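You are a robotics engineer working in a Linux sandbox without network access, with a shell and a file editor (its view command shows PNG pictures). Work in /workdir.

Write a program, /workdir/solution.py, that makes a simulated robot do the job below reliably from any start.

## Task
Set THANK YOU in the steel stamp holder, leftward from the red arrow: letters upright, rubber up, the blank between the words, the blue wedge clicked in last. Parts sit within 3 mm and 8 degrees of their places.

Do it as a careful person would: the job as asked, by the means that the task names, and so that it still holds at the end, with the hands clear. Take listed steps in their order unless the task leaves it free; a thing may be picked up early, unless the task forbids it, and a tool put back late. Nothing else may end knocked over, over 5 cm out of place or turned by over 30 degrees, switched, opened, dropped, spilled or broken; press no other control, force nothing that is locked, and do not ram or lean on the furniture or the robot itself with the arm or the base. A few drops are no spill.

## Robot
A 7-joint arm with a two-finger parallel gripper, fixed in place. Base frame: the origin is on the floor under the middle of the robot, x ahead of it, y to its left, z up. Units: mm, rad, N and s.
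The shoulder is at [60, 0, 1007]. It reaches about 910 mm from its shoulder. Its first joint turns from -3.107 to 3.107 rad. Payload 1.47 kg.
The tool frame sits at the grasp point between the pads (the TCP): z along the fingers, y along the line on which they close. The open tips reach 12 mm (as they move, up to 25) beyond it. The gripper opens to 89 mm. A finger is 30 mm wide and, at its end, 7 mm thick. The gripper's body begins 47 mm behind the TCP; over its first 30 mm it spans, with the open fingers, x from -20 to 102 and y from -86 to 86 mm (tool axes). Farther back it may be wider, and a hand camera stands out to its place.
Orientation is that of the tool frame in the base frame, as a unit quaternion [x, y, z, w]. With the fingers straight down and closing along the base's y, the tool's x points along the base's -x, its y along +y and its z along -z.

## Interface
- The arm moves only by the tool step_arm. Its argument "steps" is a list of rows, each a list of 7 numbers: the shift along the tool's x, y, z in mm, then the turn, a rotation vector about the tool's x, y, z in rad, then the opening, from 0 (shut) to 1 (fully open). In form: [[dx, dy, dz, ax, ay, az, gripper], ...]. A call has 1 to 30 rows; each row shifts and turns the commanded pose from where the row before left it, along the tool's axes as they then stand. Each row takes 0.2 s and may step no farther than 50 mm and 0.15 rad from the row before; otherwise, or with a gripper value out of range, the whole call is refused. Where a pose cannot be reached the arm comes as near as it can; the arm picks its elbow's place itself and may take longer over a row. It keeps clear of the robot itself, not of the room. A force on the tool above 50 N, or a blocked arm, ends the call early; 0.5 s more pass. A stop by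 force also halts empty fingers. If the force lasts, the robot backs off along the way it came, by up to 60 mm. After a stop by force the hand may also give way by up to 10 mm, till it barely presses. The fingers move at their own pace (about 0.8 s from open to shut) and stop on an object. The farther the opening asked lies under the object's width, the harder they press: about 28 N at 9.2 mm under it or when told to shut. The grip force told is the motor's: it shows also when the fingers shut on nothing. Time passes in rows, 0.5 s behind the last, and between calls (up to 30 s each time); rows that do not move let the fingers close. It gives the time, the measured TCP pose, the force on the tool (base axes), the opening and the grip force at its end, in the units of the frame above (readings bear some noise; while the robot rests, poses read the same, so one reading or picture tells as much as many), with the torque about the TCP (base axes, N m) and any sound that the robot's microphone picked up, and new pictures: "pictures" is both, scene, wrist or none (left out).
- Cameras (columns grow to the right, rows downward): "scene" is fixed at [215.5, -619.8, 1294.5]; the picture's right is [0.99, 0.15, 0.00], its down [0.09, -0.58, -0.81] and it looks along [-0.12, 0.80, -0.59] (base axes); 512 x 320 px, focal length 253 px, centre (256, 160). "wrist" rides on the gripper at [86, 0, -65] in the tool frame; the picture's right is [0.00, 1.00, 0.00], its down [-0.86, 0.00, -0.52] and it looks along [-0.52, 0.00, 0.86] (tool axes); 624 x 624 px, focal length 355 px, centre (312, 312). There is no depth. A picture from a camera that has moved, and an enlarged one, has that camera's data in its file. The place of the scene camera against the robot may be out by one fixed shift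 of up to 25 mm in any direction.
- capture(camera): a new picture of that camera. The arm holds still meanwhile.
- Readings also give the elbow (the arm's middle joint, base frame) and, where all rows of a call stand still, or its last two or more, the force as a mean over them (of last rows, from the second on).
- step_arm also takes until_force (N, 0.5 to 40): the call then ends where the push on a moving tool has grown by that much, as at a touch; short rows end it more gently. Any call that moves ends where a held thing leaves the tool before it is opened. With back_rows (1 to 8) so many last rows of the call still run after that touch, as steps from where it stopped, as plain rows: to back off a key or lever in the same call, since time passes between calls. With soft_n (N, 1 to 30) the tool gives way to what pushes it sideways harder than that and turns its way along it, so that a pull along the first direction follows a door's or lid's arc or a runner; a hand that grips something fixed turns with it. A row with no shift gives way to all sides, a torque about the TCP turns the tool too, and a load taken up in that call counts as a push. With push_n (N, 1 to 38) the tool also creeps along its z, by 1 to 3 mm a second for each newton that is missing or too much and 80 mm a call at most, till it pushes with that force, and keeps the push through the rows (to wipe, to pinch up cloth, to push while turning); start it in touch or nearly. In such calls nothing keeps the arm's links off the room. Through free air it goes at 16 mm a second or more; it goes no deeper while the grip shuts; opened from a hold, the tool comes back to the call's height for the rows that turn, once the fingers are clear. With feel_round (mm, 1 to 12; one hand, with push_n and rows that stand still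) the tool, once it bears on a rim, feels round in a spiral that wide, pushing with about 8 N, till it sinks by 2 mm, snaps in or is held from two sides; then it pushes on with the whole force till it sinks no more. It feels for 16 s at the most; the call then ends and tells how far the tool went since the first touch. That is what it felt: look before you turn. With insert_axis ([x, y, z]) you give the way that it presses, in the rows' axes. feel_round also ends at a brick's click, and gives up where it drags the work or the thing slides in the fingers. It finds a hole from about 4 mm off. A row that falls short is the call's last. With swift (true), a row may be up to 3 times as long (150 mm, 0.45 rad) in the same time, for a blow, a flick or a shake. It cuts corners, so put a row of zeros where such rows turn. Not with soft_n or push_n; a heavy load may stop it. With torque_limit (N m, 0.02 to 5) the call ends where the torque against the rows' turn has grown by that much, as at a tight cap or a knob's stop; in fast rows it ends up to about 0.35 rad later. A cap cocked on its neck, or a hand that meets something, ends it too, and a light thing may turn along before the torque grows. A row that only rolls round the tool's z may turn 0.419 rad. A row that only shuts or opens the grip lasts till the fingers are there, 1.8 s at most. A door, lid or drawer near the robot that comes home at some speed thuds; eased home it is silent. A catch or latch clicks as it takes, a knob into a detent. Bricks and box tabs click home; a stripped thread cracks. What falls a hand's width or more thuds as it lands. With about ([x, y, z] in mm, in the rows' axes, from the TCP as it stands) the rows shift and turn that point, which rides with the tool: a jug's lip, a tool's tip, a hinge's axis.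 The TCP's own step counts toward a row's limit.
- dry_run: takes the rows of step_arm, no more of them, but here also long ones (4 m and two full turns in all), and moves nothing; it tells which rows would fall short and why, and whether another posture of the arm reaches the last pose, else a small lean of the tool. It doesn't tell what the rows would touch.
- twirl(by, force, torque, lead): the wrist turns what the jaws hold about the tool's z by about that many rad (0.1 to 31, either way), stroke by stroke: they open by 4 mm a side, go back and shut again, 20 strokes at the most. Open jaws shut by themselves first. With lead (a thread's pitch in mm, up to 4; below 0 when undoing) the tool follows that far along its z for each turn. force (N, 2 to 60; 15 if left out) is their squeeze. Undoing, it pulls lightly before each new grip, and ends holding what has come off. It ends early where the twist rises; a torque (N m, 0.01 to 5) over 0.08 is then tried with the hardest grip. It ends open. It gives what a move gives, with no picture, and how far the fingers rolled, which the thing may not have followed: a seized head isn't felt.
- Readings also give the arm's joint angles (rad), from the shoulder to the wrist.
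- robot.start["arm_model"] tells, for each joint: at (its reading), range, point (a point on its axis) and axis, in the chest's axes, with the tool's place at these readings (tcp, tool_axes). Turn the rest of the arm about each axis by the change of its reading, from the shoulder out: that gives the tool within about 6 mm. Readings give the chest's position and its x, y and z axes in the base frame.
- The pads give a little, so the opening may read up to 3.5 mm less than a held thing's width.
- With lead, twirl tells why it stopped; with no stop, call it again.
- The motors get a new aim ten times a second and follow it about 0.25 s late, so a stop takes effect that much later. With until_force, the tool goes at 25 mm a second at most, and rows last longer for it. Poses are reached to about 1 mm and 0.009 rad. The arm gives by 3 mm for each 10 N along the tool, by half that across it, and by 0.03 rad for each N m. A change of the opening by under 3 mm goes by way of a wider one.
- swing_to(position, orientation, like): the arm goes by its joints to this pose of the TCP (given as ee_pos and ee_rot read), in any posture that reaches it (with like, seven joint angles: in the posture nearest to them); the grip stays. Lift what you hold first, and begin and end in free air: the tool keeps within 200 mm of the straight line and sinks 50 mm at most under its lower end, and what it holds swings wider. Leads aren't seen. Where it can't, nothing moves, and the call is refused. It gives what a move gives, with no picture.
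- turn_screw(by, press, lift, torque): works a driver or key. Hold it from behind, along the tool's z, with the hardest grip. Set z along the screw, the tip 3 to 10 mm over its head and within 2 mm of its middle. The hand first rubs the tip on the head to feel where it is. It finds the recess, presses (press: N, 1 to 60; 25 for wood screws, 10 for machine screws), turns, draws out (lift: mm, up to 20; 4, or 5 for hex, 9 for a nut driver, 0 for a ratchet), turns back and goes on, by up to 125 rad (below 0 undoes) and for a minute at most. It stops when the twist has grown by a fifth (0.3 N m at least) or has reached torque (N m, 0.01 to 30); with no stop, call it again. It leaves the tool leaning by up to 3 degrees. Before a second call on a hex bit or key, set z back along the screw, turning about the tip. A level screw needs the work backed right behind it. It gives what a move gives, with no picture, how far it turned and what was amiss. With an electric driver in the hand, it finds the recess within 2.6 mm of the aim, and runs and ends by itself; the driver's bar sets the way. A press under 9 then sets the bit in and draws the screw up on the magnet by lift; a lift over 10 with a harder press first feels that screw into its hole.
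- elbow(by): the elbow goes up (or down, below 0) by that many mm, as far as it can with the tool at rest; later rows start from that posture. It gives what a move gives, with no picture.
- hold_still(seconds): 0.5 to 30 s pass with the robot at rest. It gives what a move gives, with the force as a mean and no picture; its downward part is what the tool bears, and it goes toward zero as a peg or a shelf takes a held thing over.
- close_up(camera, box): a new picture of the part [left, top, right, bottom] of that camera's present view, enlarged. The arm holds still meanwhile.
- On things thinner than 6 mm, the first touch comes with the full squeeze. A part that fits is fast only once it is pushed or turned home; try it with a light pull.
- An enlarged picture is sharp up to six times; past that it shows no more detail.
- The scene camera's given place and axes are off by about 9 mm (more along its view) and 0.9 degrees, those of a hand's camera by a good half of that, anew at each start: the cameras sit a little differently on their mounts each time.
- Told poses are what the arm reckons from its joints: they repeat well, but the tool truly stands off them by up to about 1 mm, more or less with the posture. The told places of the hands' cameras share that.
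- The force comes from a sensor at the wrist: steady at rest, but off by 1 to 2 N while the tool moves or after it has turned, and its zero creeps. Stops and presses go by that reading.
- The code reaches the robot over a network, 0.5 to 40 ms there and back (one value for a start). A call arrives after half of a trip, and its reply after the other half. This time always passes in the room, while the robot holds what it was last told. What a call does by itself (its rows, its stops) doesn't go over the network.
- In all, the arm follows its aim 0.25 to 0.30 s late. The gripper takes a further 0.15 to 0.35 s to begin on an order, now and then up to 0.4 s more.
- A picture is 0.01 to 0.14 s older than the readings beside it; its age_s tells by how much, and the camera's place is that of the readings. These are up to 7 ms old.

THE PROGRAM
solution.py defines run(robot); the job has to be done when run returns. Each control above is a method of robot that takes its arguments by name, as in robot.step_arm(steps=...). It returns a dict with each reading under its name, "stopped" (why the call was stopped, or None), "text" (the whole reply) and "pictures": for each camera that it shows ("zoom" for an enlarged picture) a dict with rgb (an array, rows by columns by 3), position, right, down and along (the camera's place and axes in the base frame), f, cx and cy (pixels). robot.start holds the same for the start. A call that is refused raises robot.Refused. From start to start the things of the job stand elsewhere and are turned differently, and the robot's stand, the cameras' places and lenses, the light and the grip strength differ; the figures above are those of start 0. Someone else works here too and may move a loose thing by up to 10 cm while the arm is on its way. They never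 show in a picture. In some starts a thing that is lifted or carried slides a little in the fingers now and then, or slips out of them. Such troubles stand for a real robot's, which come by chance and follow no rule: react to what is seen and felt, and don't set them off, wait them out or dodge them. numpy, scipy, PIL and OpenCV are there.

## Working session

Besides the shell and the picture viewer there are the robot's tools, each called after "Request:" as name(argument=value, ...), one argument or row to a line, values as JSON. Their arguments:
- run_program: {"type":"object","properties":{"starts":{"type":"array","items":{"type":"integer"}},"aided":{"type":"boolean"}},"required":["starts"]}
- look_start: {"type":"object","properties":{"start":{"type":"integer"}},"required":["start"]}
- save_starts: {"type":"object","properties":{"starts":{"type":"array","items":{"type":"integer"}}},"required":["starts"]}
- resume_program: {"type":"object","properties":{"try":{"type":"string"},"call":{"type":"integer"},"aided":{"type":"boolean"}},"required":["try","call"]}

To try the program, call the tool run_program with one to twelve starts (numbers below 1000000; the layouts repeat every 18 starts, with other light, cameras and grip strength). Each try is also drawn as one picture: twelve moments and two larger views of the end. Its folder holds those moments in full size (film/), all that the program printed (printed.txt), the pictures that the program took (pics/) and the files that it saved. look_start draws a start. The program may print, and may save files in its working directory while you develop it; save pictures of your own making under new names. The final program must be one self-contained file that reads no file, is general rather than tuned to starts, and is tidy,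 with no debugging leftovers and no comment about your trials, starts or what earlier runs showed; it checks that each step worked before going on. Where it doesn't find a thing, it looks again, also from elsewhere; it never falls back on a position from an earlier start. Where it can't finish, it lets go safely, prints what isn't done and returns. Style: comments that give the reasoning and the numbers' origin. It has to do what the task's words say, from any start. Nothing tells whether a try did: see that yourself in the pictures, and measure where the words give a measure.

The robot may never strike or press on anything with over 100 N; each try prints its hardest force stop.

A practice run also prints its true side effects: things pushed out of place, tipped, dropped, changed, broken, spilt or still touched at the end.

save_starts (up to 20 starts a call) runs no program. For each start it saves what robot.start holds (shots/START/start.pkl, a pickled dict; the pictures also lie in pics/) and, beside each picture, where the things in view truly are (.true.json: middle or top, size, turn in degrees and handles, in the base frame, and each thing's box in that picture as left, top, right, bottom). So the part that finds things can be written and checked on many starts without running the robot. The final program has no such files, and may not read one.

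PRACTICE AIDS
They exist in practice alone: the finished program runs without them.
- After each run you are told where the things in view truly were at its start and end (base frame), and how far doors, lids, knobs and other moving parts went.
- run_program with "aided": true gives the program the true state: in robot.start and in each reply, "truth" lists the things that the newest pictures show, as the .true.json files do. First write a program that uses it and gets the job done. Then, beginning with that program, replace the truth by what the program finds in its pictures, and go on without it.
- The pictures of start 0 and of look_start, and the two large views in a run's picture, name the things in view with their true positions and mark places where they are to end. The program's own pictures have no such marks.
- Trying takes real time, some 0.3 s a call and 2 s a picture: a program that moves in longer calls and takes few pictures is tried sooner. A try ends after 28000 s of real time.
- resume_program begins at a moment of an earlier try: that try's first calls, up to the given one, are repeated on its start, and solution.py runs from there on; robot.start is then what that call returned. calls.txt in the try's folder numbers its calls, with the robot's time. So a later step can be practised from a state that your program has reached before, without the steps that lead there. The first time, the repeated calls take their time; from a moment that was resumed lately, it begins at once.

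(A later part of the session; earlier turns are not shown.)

View /workdir/dev/w0.png

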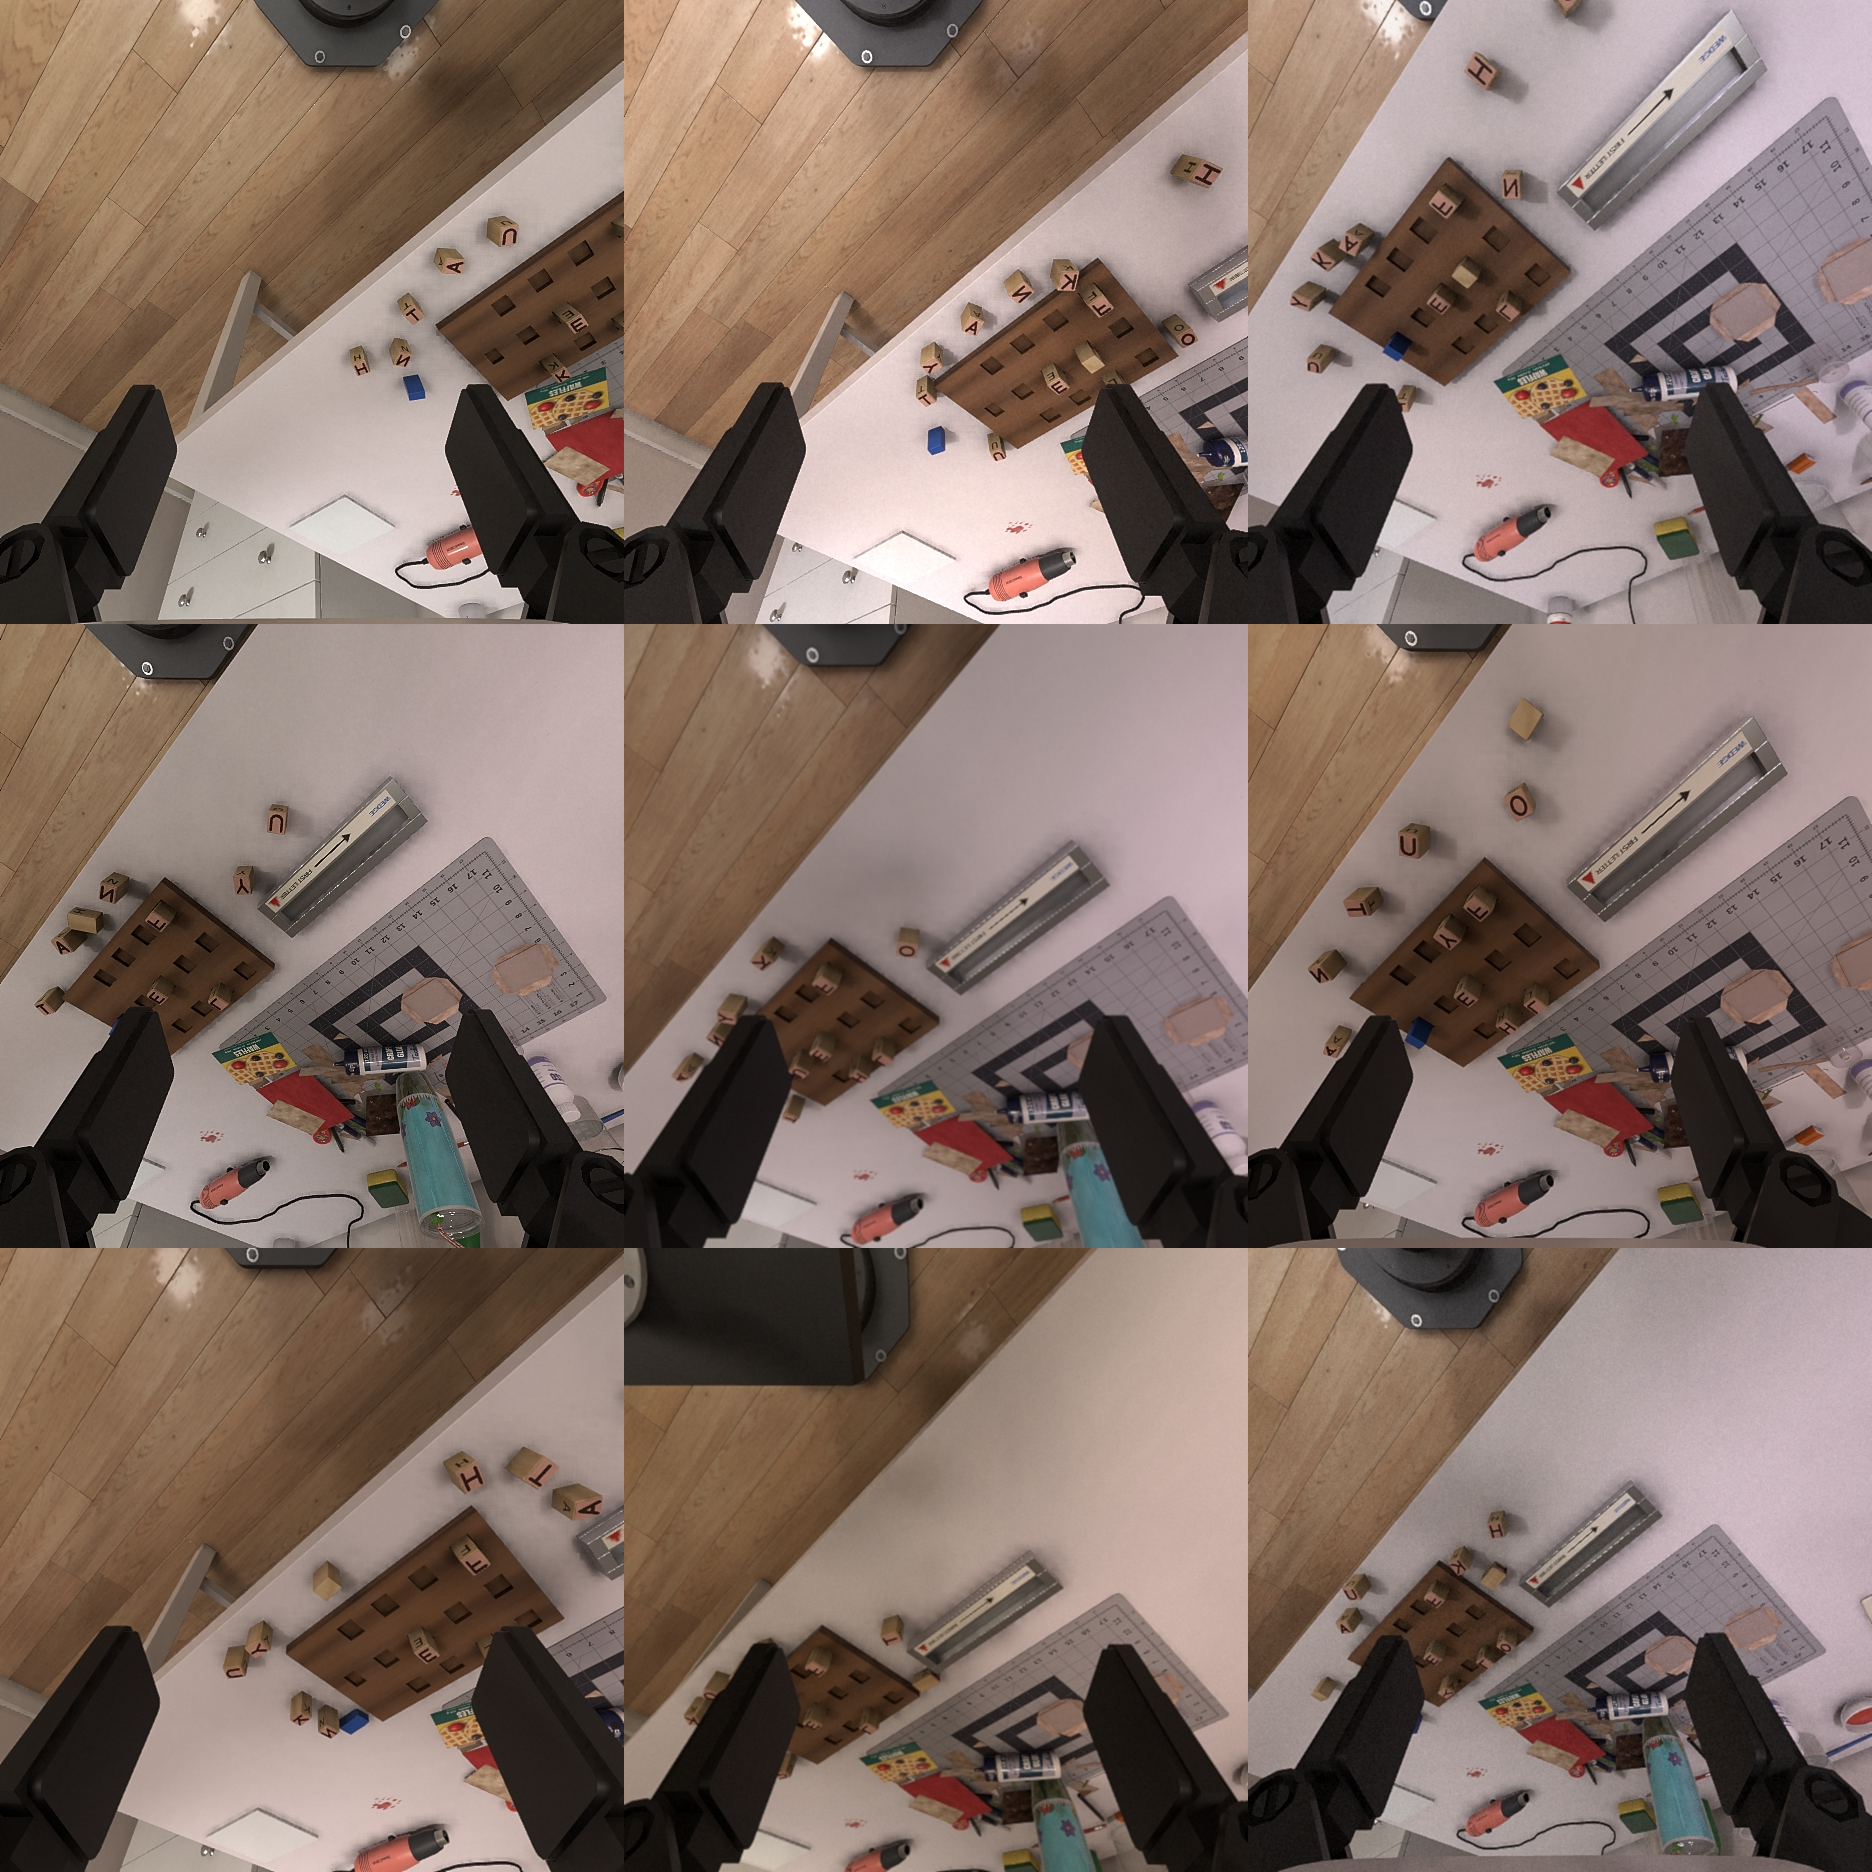

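View /workdir/dev/w1.png

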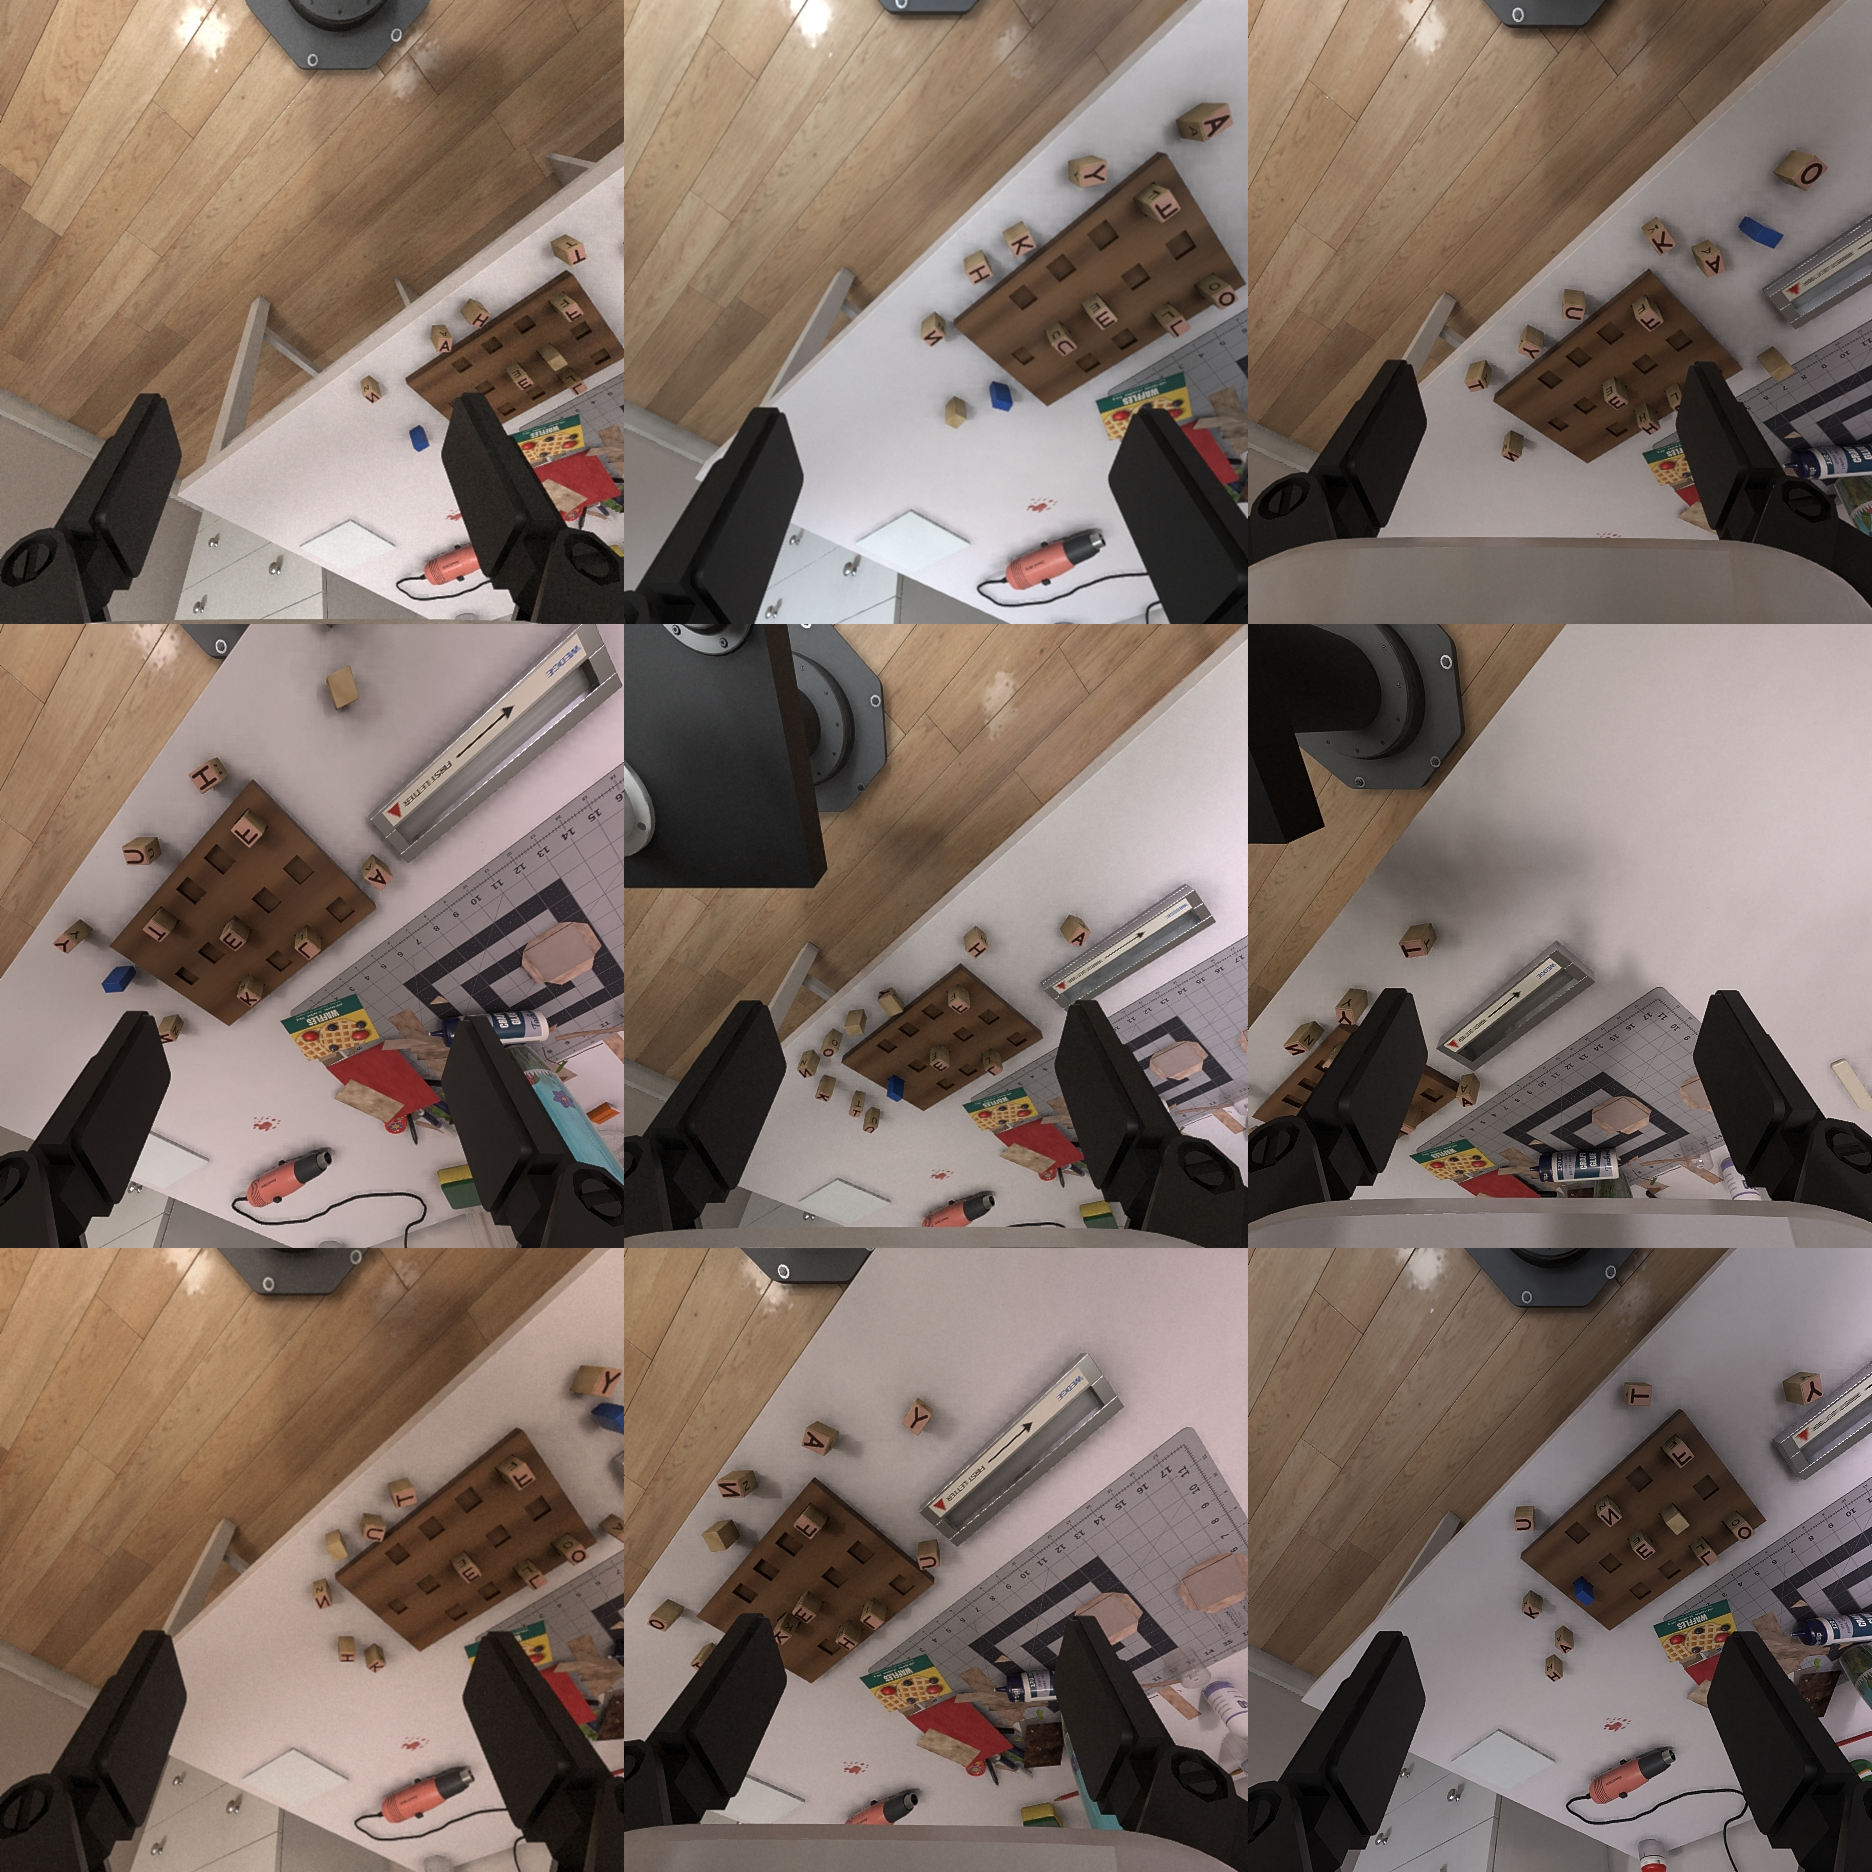

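View /workdir/dev/s.png

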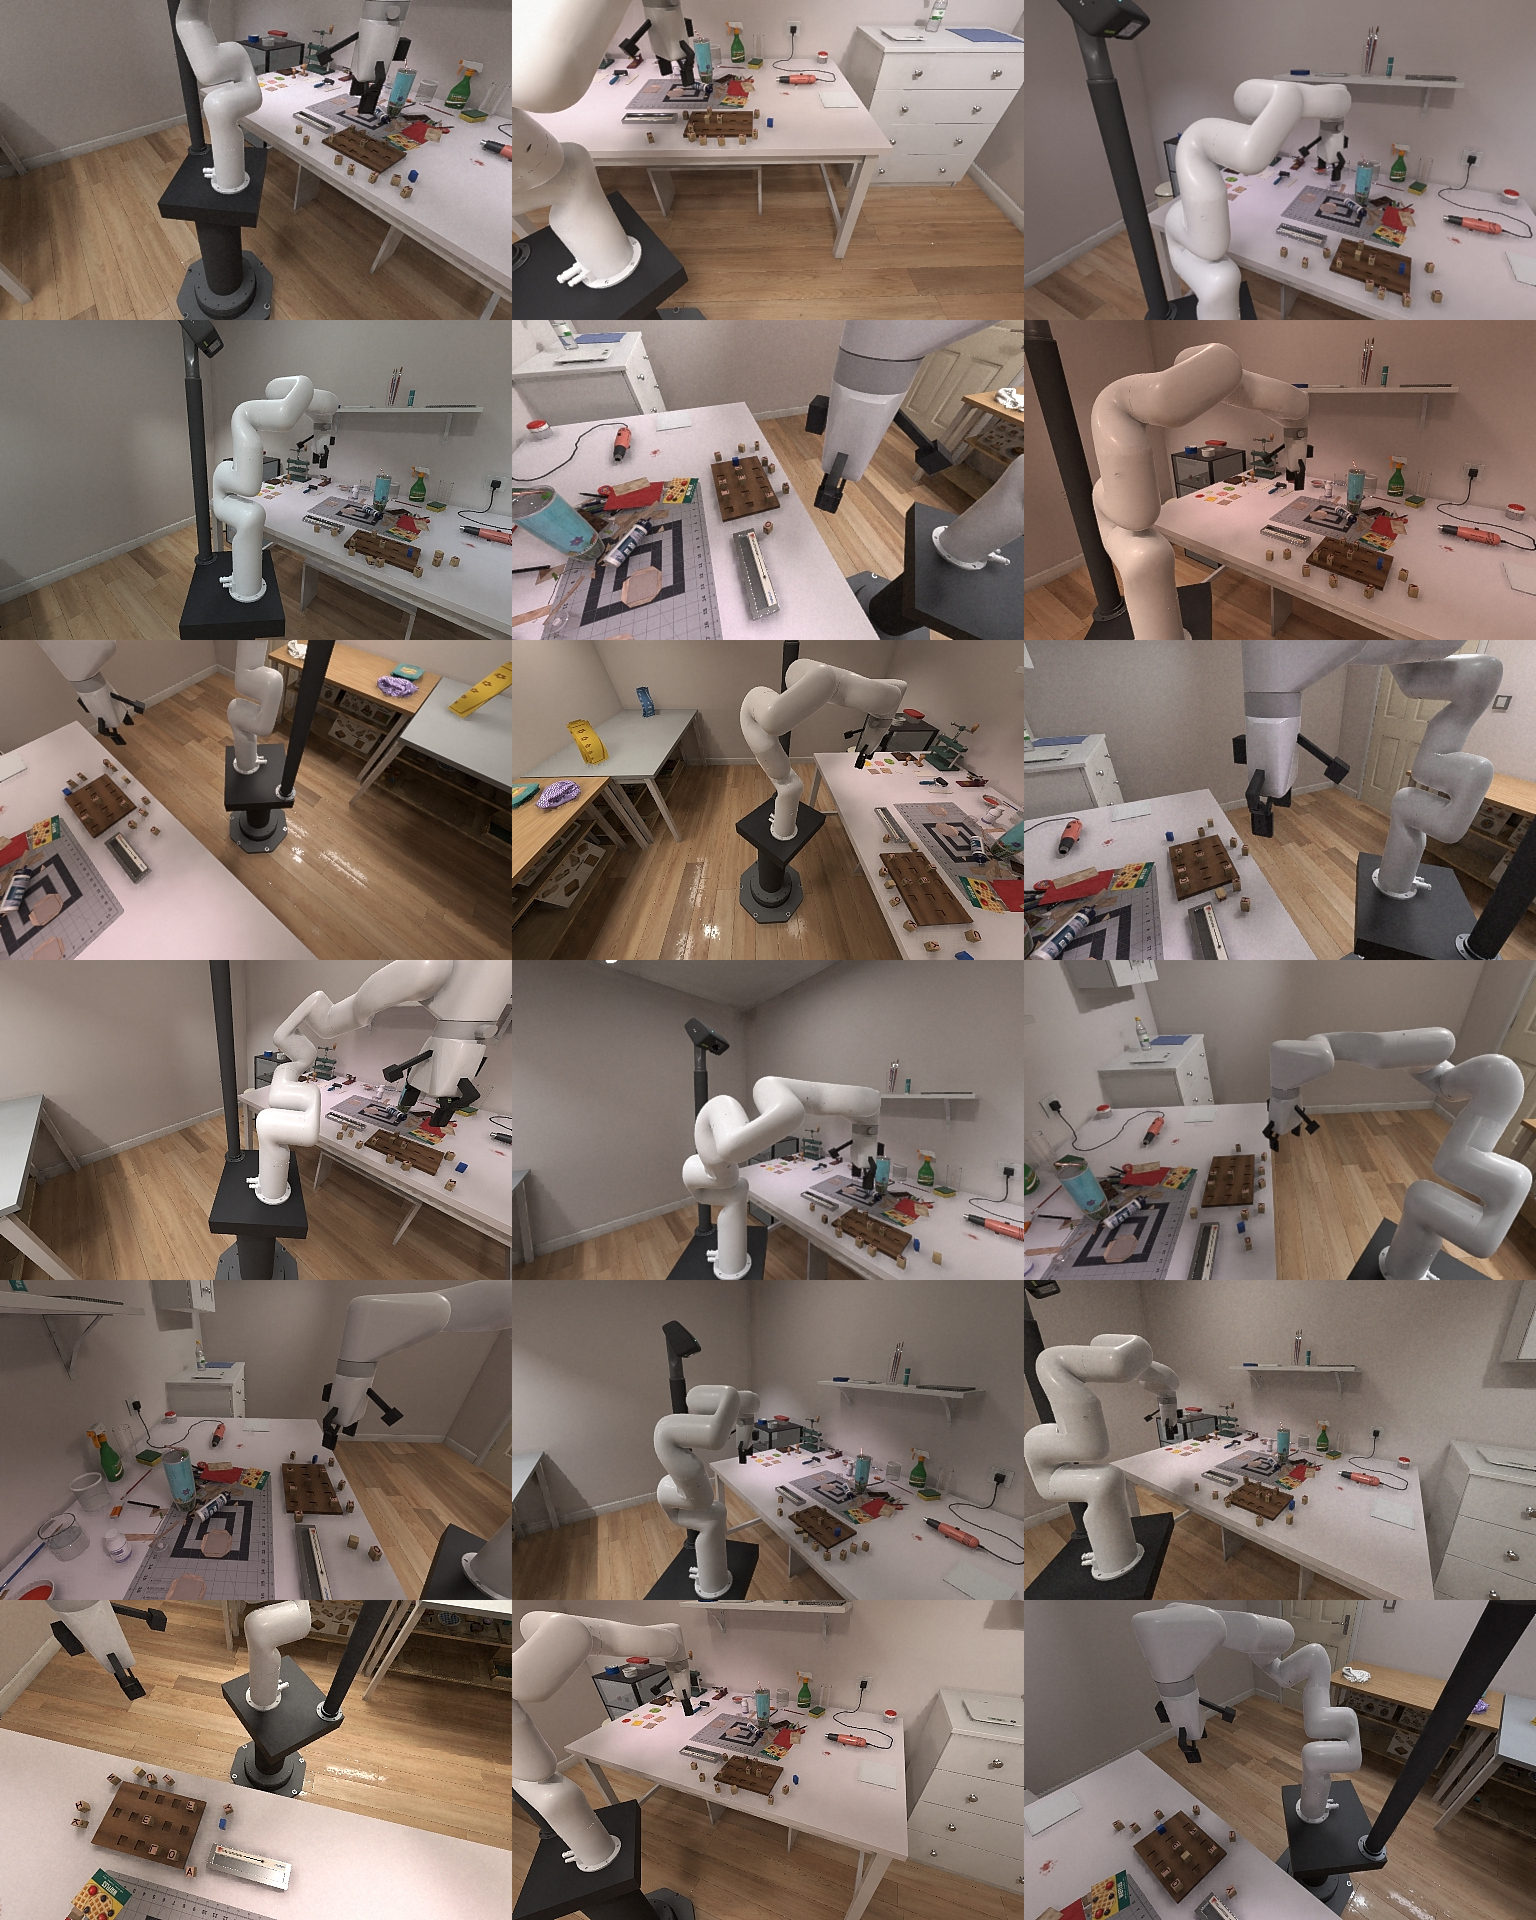

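Request:
look_start(
  start=3,
)

```text
time: 0.0
ee_pos: [399.3, 354.7, 1086.1]
ee_rot: [-0.001, 1.0, 0.0, 0.0]
wrist_force: [0.0, 0.0, 0.0]
ft_torque: [0.0, 0.0, 0.0]
grip_width: 88.8
grip_force: 0.0
joint angles: [0.784, 0.044, 0.026, 1.648, -0.002, 1.45, -2.335]
elbow: [105.0, 47.1, 1297.0]
chest position: [-0.1, -0.0, 1006.8]
chest axes: [[1.0, 0.0, 0.0], [0.0, 1.0, 0.0], [0.0, 0.0, 1.0]]
pictures: runs/003_start3/pics/000_scene.png, runs/003_start3/pics/000_wrist.png
```

View /workdir/runs/003_start3/pics/000_wrist.png

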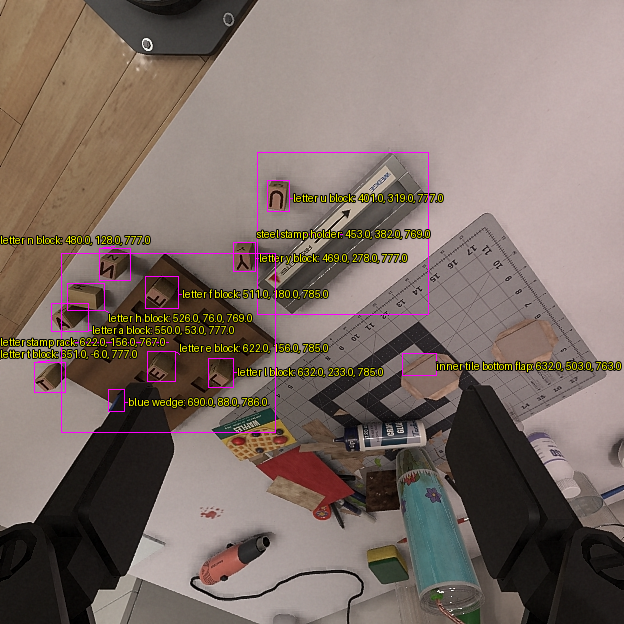

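```bash
cd /workdir; cat > dev/cams.py <<'E'
import pickle, json, numpy as np
from scipy.spatial.transform import Rotation as R
np.set_printoptions(precision=3,suppress=True)
for s in range(18):
    d=pickle.load(open(f'shots/{s}/start.pkl','rb'))
    M=R.from_quat(d['ee_rot']).as_matrix(); c=d['pictures']['wrist']
    print(s, M.T@(c['position']-np.array(d['ee_pos'])), M.T@c['along'], M.T@c['right'])
E
python3 dev/cams.py; which gcc g++; python3 -c "import numba" ; python3 -c "import torch"; python3 -c "import sklearn"; python3 -c "import matplotlib; print('mpl')"; fc-list | head; pip list 2>/dev/null
```

```text
0 [ 85.901  -0.328 -64.3  ] [-0.516 -0.002  0.856] [-0.002  1.     0.001]
1 [ 86.5   0.6 -64.4] [-0.517 -0.     0.856] [0.001 1.    0.001]
2 [ 86.6    -0.127 -64.2  ] [-0.516 -0.002  0.857] [-0.001  1.     0.001]
3 [ 86.901  -0.526 -64.6  ] [-0.517 -0.001  0.856] [-0.001  1.     0.001]
4 [ 86.37    0.531 -64.572] [-0.517 -0.001  0.856] [0.    1.    0.001]
5 [ 86.47   -0.573 -64.473] [-0.516  0.002  0.856] [ 0.     1.    -0.002]
6 [ 86.899  -0.574 -64.3  ] [-0.517  0.001  0.856] [-0.     1.    -0.001]
7 [ 85.901  -0.656 -64.099] [-0.516 -0.001  0.857] [-0.001  1.     0.   ]
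8 [ 85.872   0.5   -64.272] [-0.516  0.002  0.857] [ 0.002  1.    -0.001]
9 [ 86.497   0.688 -64.603] [-0.516 -0.     0.857] [-0.001  1.    -0.   ]
10 [ 85.958  -0.7   -64.257] [-0.517  0.     0.856] [-0.001  1.    -0.001]
11 [ 88.199   0.476 -62.9  ] [-0.519 -0.001  0.855] [-0.     1.     0.001]
12 [ 85.472  -0.329 -64.471] [-0.518 -0.001  0.856] [-0.002  1.     0.   ]
13 [ 86.6     0.302 -64.4  ] [-0.516 -0.001  0.857] [-0.001  1.     0.001]
14 [ 87.699   0.375 -64.   ] [-0.517  0.     0.856] [-0.001  1.    -0.001]
15 [ 87.072   0.328 -64.274] [-0.516 -0.001  0.857] [0.001 1.    0.001]
16 [ 86.5   0.5 -64.1] [-0.516 -0.     0.856] [-0.  1.  0.]
17 [ 85.871   0.129 -64.372] [-0.516 -0.001  0.856] [-0.002  1.     0.001]which: no gcc in (/usr/local/sbin:/usr/local/bin:/usr/sbin:/usr/bin:/sbin:/bin)
which: no g++ in (/usr/local/sbin:/usr/local/bin:/usr/sbin:/usr/bin:/sbin:/bin)
Traceback (most recent call last):
  File "<string>", line 1, in <module>
    import numba
ModuleNotFoundError: No module named 'numba'
Traceback (most recent call last):
  File "<string>", line 1, in <module>
    import torch
ModuleNotFoundError: No module named 'torch'
Traceback (most recent call last):
  File "<string>", line 1, in <module>
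    import sklearn
ModuleNotFoundError: No module named 'sklearn'
Traceback (most recent call last):
  File "<string>", line 1, in <module>
    import matplotlib; print('mpl')
    ^^^^^^^^^^^^^^^^^
ModuleNotFoundError: No module named 'matplotlib'
bash: fc-list: command not found
```

```bash
cd /workdir; cat > dev/base.py <<'E'
import numpy as np, pickle, time
from scipy.spatial.transform import Rotation as Rot
np.set_printoptions(precision=2,suppress=True,linewidth=160)
def down(yaw, pitch=0.0):
    """tool x points to heading yaw (rad); pitch about tool y"""
    x=np.array([np.cos(yaw),np.sin(yaw),0]); z=np.array([0,0,-1.0])
    return np.column_stack([x,np.cross(z,x),z])@Rot.from_rotvec([0,pitch,0]).as_matrix()
class Arm:
    def __init__(s,robot):
        s.r=robot; s.take(robot.start); s.g=1.0; s.cp=s.p.copy(); s.cR=s.R.copy()
    def take(s,o):
        s.o=o; s.p=np.array(o['ee_pos'],float); s.R=Rot.from_quat(o['ee_rot']).as_matrix(); return o
    def rows(s,p,R,step=40,turn=0.13,g=None):
        g=s.g if g is None else g
        rv=Rot.from_matrix(s.cR.T@R).as_rotvec()
        n=max(1,int(np.ceil(max(np.linalg.norm(p-s.cp)/step,np.linalg.norm(rv)/turn))))
        out=[];d=(p-s.cp)/n;M=s.cR.copy()
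        for i in range(n):
            out.append([*map(float,M.T@d),*map(float,rv/n),g]); M=M@Rot.from_rotvec(rv/n).as_matrix()
        s.cp=np.array(p,float);s.cR=R.copy();s.g=g
        return out
    def go(s,p,R=None,pics='none',step=40,turn=0.13,g=None,**k):
        R=s.cR if R is None else R; p=np.array(p,float)
        rows=s.rows(p,R,step,turn,g)
        while rows:
            a,rows=rows[:30],rows[30:]
            s.take(s.r.step_arm(steps=a,pictures=pics if not rows else 'none',**k))
            if s.o['stopped']: break
        print('go',p,'err',s.p-p,np.round(Rot.from_matrix(R.T@s.R).as_rotvec(),4).tolist(),s.o['stopped'],s.o['wrist_force'],s.o['grip_width'],s.o['grip_force'],s.o['joint angles'],s.o['time'])
        return s.o
    def look(s,t,yaw,pitch,dist,**k):
        R=down(yaw,pitch); al=R@np.array([-.516,0,.856])
        return s.go(np.array(t)-al*dist-R@np.array([86,0,-65.]),R,pics='wrist',**k)
E
cat dev/base.py > solution.py; cat >> solution.py <<'E'
def run(robot):
    a=Arm(robot)
    print([m for m in dir(robot) if not m.startswith('_')])
    T={t['name']:t for t in robot.start['truth']}
    Y=np.radians(-135)
    o=a.look([450,300,770],Y,0.3,400)
    print(o['text']); print(o.keys()); print(o['truth'])
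    T.update({t['name']:t for t in o['truth']})
    h=np.array(T['steel stamp holder']['centre'])
    u=np.array([.7071,-.7071,0])
    a.look(h,Y,0.54,220)
    o=robot.close_up(camera='wrist',box=[112,212,512,412]); print(o['text'],{k:(v if k!='rgb' else v.shape) for k,v in o['pictures']['zoom'].items()})
    a.look(h-85*u,Y+np.pi/2,0,170)
    robot.close_up(camera='wrist',box=[212,212,412,412])
    a.look(h+85*u,Y-np.pi/2,0,170)
    robot.close_up(camera='wrist',box=[212,212,412,412])
    w=np.array(T['blue wedge']['centre'])
    a.go(a.cp+[0,0,80])
    for y in (-2.4,-1.2,0,1.2):
        a.look(w,Y-y,0,190)
        robot.close_up(camera='wrist',box=[237,237,387,387])
    for n in ('letter h block','letter n block','letter o block'):
        w=np.array(T[n]['centre'])+[0,0,17]
        a.look(w,Y,0.2,190)
        robot.close_up(camera='wrist',box=[252,252,372,372])
E
```

```text
(no output)
```

Request:
run_program(
  starts=[0],
  aided=true,
)

```text
start 0: the program ran to its end; ended at 23 s after 22 calls; force stops 0; side effects: none; picture: runs/004_start0/film.png
truly, at the start (base frame, mm): letter t block middle [514.0, 37.0, 777.0], turned 134.0 degrees; letter h block middle [594.0, -19.0, 777.0], turned -66.0 degrees; letter a block middle [452.0, 71.0, 777.0], turned 176.0 degrees; letter n block middle [581.0, 33.0, 777.0], turned 76.0 degrees; letter k block middle [599.0, 238.0, 785.0], turned -45.0 degrees; blank stamp block middle [282.0, 323.0, 776.0], turned 116.0 degrees; letter y block middle [310.0, 241.0, 777.0], turned 154.0 degrees; letter o block middle [497.0, 340.0, 785.0], turned -45.0 degrees; letter u block middle [417.0, 121.0, 777.0], turned -79.0 degrees; blue wedge middle [640.0, 59.0, 778.0], turned -167.0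 degrees; letter f block middle [410.0, 252.0, 785.0], turned -45.0 degrees
truly, at the end (base frame, mm): letter t block middle [514.0, 37.0, 777.0], turned 134.0 degrees; letter h block middle [594.0, -19.0, 777.0], turned -66.0 degrees; letter a block middle [452.0, 71.0, 777.0], turned 176.0 degrees; letter n block middle [581.0, 33.0, 777.0], turned 76.0 degrees; letter k block middle [599.0, 238.0, 785.0], turned -45.0 degrees; blank stamp block middle [282.0, 323.0, 776.0], turned 116.0 degrees; letter y block middle [310.0, 241.0, 777.0], turned 154.0 degrees; letter o block middle [497.0, 340.0, 785.0], turned -45.0 degrees; letter u block middle [417.0, 121.0, 777.0], turned -79.0 degrees; blue wedge middle [640.0, 59.0, 778.0], turned -167.0 degrees; finished card bread slice middle [127.0, 827.0, 761.0], turned -39.0 degrees; steel stamp holder middle [346.0, 417.0, 769.0], turned -45.0 degrees; finished card bread slice middle [183.0, 891.0, 761.0], turned -54.0 degrees; outer tile left flap middle [473.0, 707.0, 763.0], turned to 9.1 degrees (shut 180.0, open 0.0); bread tile middle [494.0, 680.0, 762.0], turned -51.0 degrees; white card disc middle [247.0, 948.0, 761.0], turned -45.0 degrees
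truly, parts that move: inner tile bottom flap turns from 180 (shut) to 0 (open) degrees: 12.1 at the start, 12.1 to 12.1 on the way, 12.1 at the end; outer tile left flap turns from 180 (shut) to 0 (open) degrees: 9.1 at the start, 9.1 to 9.1 on the way, 9.1 at the end
250.0, 175.0, 14.0], 'yaw': -45.0, 'tilt': 0, 'foot_top_z': [760.0, 774.0]}, {'name': 'steel stamp holder', 'centre': [346.0, 417.0, 769.0], 'size': [202.0, 58.0, 18.0], 'yaw': -45.0, 'tilt': 0, 'foot_top_z': [760.0, 778.0]}, {'name': 'printed box card', 'centre': [681.0, 300.0, 762.0], 'size': [112.0, 88.0, 0.0], 'yaw': -63.0, 'tilt': 0, 'foot_top_z': [762.0, 762.0]}]
go [374.14 445.14 888.92] err [ 1.66 -0.54  0.08] [0.0007, 0.0016, 0.0022] None [-0.8, -0.7, 0.0] 88.9 0.2 [1.237, 0.942, -0.639, 0.976, 0.473, 1.901, 3.065] 4.8
1.56 times; it has an f, cx and cy of its own {'position': array([347. , 416. , 988.3]), 'right': array([-0.7 ,  0.71, -0.  ]), 'down': array([0.71, 0.7 , 0.  ]), 'along': array([ 0., -0., -1.]), 'f': 554.1, 'cx': 312.0, 'cy': 312.0, 'age_s': 0.045, 'rgb': (624, 624, 3)}
go [287.11 475.89 849.52] err [ 0.79 -0.49  0.28] [-0.0018, 0.0008, 0.0031] None [-1.7, -2.0, -1.1] 88.9 0.1 [1.552, 0.365, -0.463, 1.967, 0.213, 0.857, 1.765] 8.0
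go [404.89 358.11 849.52] err [-35.29  35.59   0.18] [-0.0035, -0.003, -0.9415] None [0.1, -0.2, 0.1] 88.9 0.0 [2.035, 1.676, -1.861, 1.97, 1.559, 1.874, 3.063] 12.4
go [404.89 358.11 929.52] err [-34.89  34.69   0.78] [-0.0054, -0.0022, -0.9396] None [-0.1, -0.3, 0.0] 88.9 0.1 [1.976, 1.559, -1.997, 1.871, 1.428, 1.969, 3.06] 13.6
go [652.03  59.53 875.64] err [-279.53  333.27   53.16] [0.0062, -0.0029, 3.0392] None [-0.1, -0.2, -0.3] 88.9 0.1 [1.908, 1.677, -2.086, 1.862, 1.529, 2.091, 3.058] 14.3
go [644.85  47.98 875.64] err [-272.45  344.92   52.76] [0.0013, -0.0064, 1.8392] None [0.1, -0.3, -0.1] 88.9 0.1 [1.908, 1.677, -2.084, 1.864, 1.529, 2.089, 3.058] 15.1
go [631.49  50.49 875.64] err [-259.09  342.51   52.86] [-0.0022, -0.0053, 0.6392] None [0.1, -0.3, -0.1] 88.9 0.1 [1.908, 1.677, -2.084, 1.864, 1.529, 2.089, 3.058] 15.8
go [628.98  63.85 875.64] err [-256.58  329.15   52.86] [-0.0048, -0.0031, -0.5608] None [0.1, -0.1, 0.0] 88.9 0.0 [1.908, 1.677, -2.084, 1.864, 1.529, 2.089, 3.058] 16.6
go [599.37 -13.63 892.09] err [-211.07  325.13   53.41] [0.1051, -0.0027, -0.547] None [-1.3, -1.0, -0.8] 88.9 0.1 [1.84, 1.618, -2.075, 1.843, 1.253, 2.103, 1.672] 19.2
go [586.37  38.37 892.09] err [-236.47  310.63   52.71] [0.1115, -0.0022, -0.5464] None [-0.9, -1.2, -0.9] 88.9 0.0 [1.925, 1.639, -2.098, 1.826, 1.278, 2.149, 1.782] 20.2
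go [502.37 345.37 900.09] err [-387.17  219.23   52.51] [0.1134, -0.0015, -0.5477] None [-1.5, -1.1, -0.5] 88.9 0.0 [2.11, 1.539, -2.128, 1.243, 1.618, 2.281, 2.632] 22.5
```

```bash
cd /workdir; ls runs/004_start0 runs/004_start0/pics; head -c 2500 runs/004_start0/printed.txt; head -20 runs/004_start0/calls.txt | cut -c1-250; cat > dev/m.py <<'E'
import sys, numpy as np
from PIL import Image
out,n,*fs=sys.argv[1:]; n=int(n)
ims=[np.array(Image.open(f).convert('RGB')) for f in fs]
H=max(i.shape[0] for i in ims);W=max(i.shape[1] for i in ims)
ims=[np.pad(i,((0,H-i.shape[0]),(0,W-i.shape[1]),(0,0))) for i in ims]
while len(ims)%n: ims.append(ims[0]*0)
Image.fromarray(np.vstack([np.hstack(ims[i:i+n]) for i in range(0,len(ims),n)])).save(out)
E
python3 dev/m.py dev/a.png 3 $(ls runs/004_start0/pics/*.png | grep -v 000_ | head -6)
```

```text
runs/004_start0:
calls.txt
film
film.png
pics
printed.txt
solution.py

runs/004_start0/pics:
000_scene.json
000_scene.png
000_wrist.json
000_wrist.png
001_wrist.json
001_wrist.png
002_wrist.json
002_wrist.png
003_zoom.json
003_zoom.png
004_wrist.json
004_wrist.png
006_zoom.json
006_zoom.png
007_wrist.json
007_wrist.png
008_zoom.json
008_zoom.png
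011_wrist.json
011_wrist.png
012_zoom.json
012_zoom.png
013_wrist.json
013_wrist.png
014_zoom.json
014_zoom.png
015_wrist.json
015_wrist.png
016_zoom.json
016_zoom.png
017_wrist.json
017_wrist.png
018_zoom.json
018_zoom.png
019_wrist.json
019_wrist.png
021_zoom.json
021_zoom.png
022_wrist.json
022_wrist.png
023_zoom.json
023_zoom.png
024_wrist.json
024_wrist.png
025_zoom.json
025_zoom.png
['Refused', 'start']
go [ 426.63  276.63 1070.59] err [ 0.67 -0.73  0.61] [0.0021, -0.0014, 0.0014] None [-0.5, -1.2, 0.1] 88.9 0.1 [0.405, 0.211, 0.305, 1.459, -0.089, 1.778, 3.065] 2.8
time: 2.8
ee_pos: [427.3, 275.9, 1071.2]
ee_rot: [-0.378, 0.914, -0.058, -0.137]
wrist_force: [-0.5, -1.2, 0.1]
ft_torque: [0.15, -0.05, -0.02]
grip_width: 88.9
grip_force: 0.1
joint angles: [0.405, 0.211, 0.305, 1.459, -0.089, 1.778, 3.065]
elbow: [155.0, 57.9, 1283.0]
joints allow a turn about the tool's z of: [0.0, -6.283]
chest position: [-0.1, -0.2, 1007.1]
chest axes: [[1.0, 0.0, 0.0001], [0.0, 1.0, 0.0001], [-0.0001, -0.0001, 1.0]]
dict_keys(['stopped', 'text', 'time', 'ee_pos', 'ee_rot', 'wrist_force', 'ft_torque', 'grip_width', 'grip_force', 'joint angles', 'elbow', "joints allow a turn about the tool's z of", 'chest position', 'chest axes', 'truth', 'pictures'])
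[{'name': 'letter t block', 'centre': [514.0, 37.0, 777.0], 'size': [18.0, 22.0, 34.0], 'yaw': 134.0, 'tilt': 0, 'foot_top_z': [760.0, 794.0]}, {'name': 'letter h block', 'centre': [594.0, -19.0, 777.0], 'size': [18.0, 22.0, 34.0], 'yaw': -66.0, 'tilt': 0, 'foot_top_z': [760.0, 794.0]}, {'name': 'letter a block', 'centre': [452.0, 71.0, 777.0], 'size': [18.0, 22.0, 34.0], 'yaw': 176.0, 'tilt': 0, 'foot_top_z': [760.0, 794.0]}, {'name': 'letter n block', 'centre': [581.0, 33.0, 777.0], 'size': [18.0, 22.0, 34.0], 'yaw': 76.0, 'tilt': 0, 'foot_top_z': [760.0, 794.0]}, {'name': 'letter k block', 'centre': [599.0, 238.0, 785.0], 'size': [18.0, 22.0, 34.0], 'yaw': -45.0, 'tilt': 0, 'foot_top_z': [768.0, 802.0]}, {'name': 'blank stamp block', 'centre': [282.0, 323.0, 776.0], 'size': [18.0, 22.0, 32.0], 'yaw': 116.0, 'tilt': 0, 'foot_top_z': [760.0, 792.0]}, {'name': 'letter y block', 'centre': [310.0, 241.0, 777.0], 'size': [18.0, 22.0, 34.0], 'yaw': 154.0, 'tilt': 0, 'foot_top_z': [760.0, 794.0]}, {'name': 'letter o block', 'centre': [497.0, 340.0, 785.0], 'size': [18.0, 22.0, 34.0], 'yaw': -45.0, 'tilt': 0, 'foot_top_z': [768.0, 802.0]}, {'name': 'letter u block', 'centre': [417.0, 121.0, 777.0], 'size': [18.0, 22.0, 34.0], 'yaw': -79.0, 'tilt': 0, 'foot_top_z': [760.0, 794.0]}, {'name': 'blue wedge', 'centre': [640.0, 59.0, 778.0], 'size': [14.0, 22.0, 36.0], 'yaw': -167.0, 'tilt': 0, 'foot_top_z': [760.0, 796.0]}, {'name': 'letter f block', 'centre': [410.0, 252.0, 785.0], 'size': [18.0, 22.0, 34.0], 'yaw': -45.0, 'tilt': 0, 'foot_top_z': [768.0, 802.0]}, {'name': 'letter e block', 'centre': [521.0, 228.0, 1 2.8 s step_arm
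2 4.8 s step_arm
3 4.8 s close_up
4 8.0 s step_arm
5 8.0 s close_up
6 12.4 s step_arm
7 12.4 s close_up
8 13.6 s step_arm
9 14.3 s step_arm
10 14.3 s close_up
11 15.1 s step_arm
12 15.1 s close_up
13 15.8 s step_arm
14 15.9 s close_up
15 16.6 s step_arm
16 16.6 s close_up
17 19.2 s step_arm
18 19.2 s close_up
19 20.2 s step_arm
20 20.2 s close_up
```

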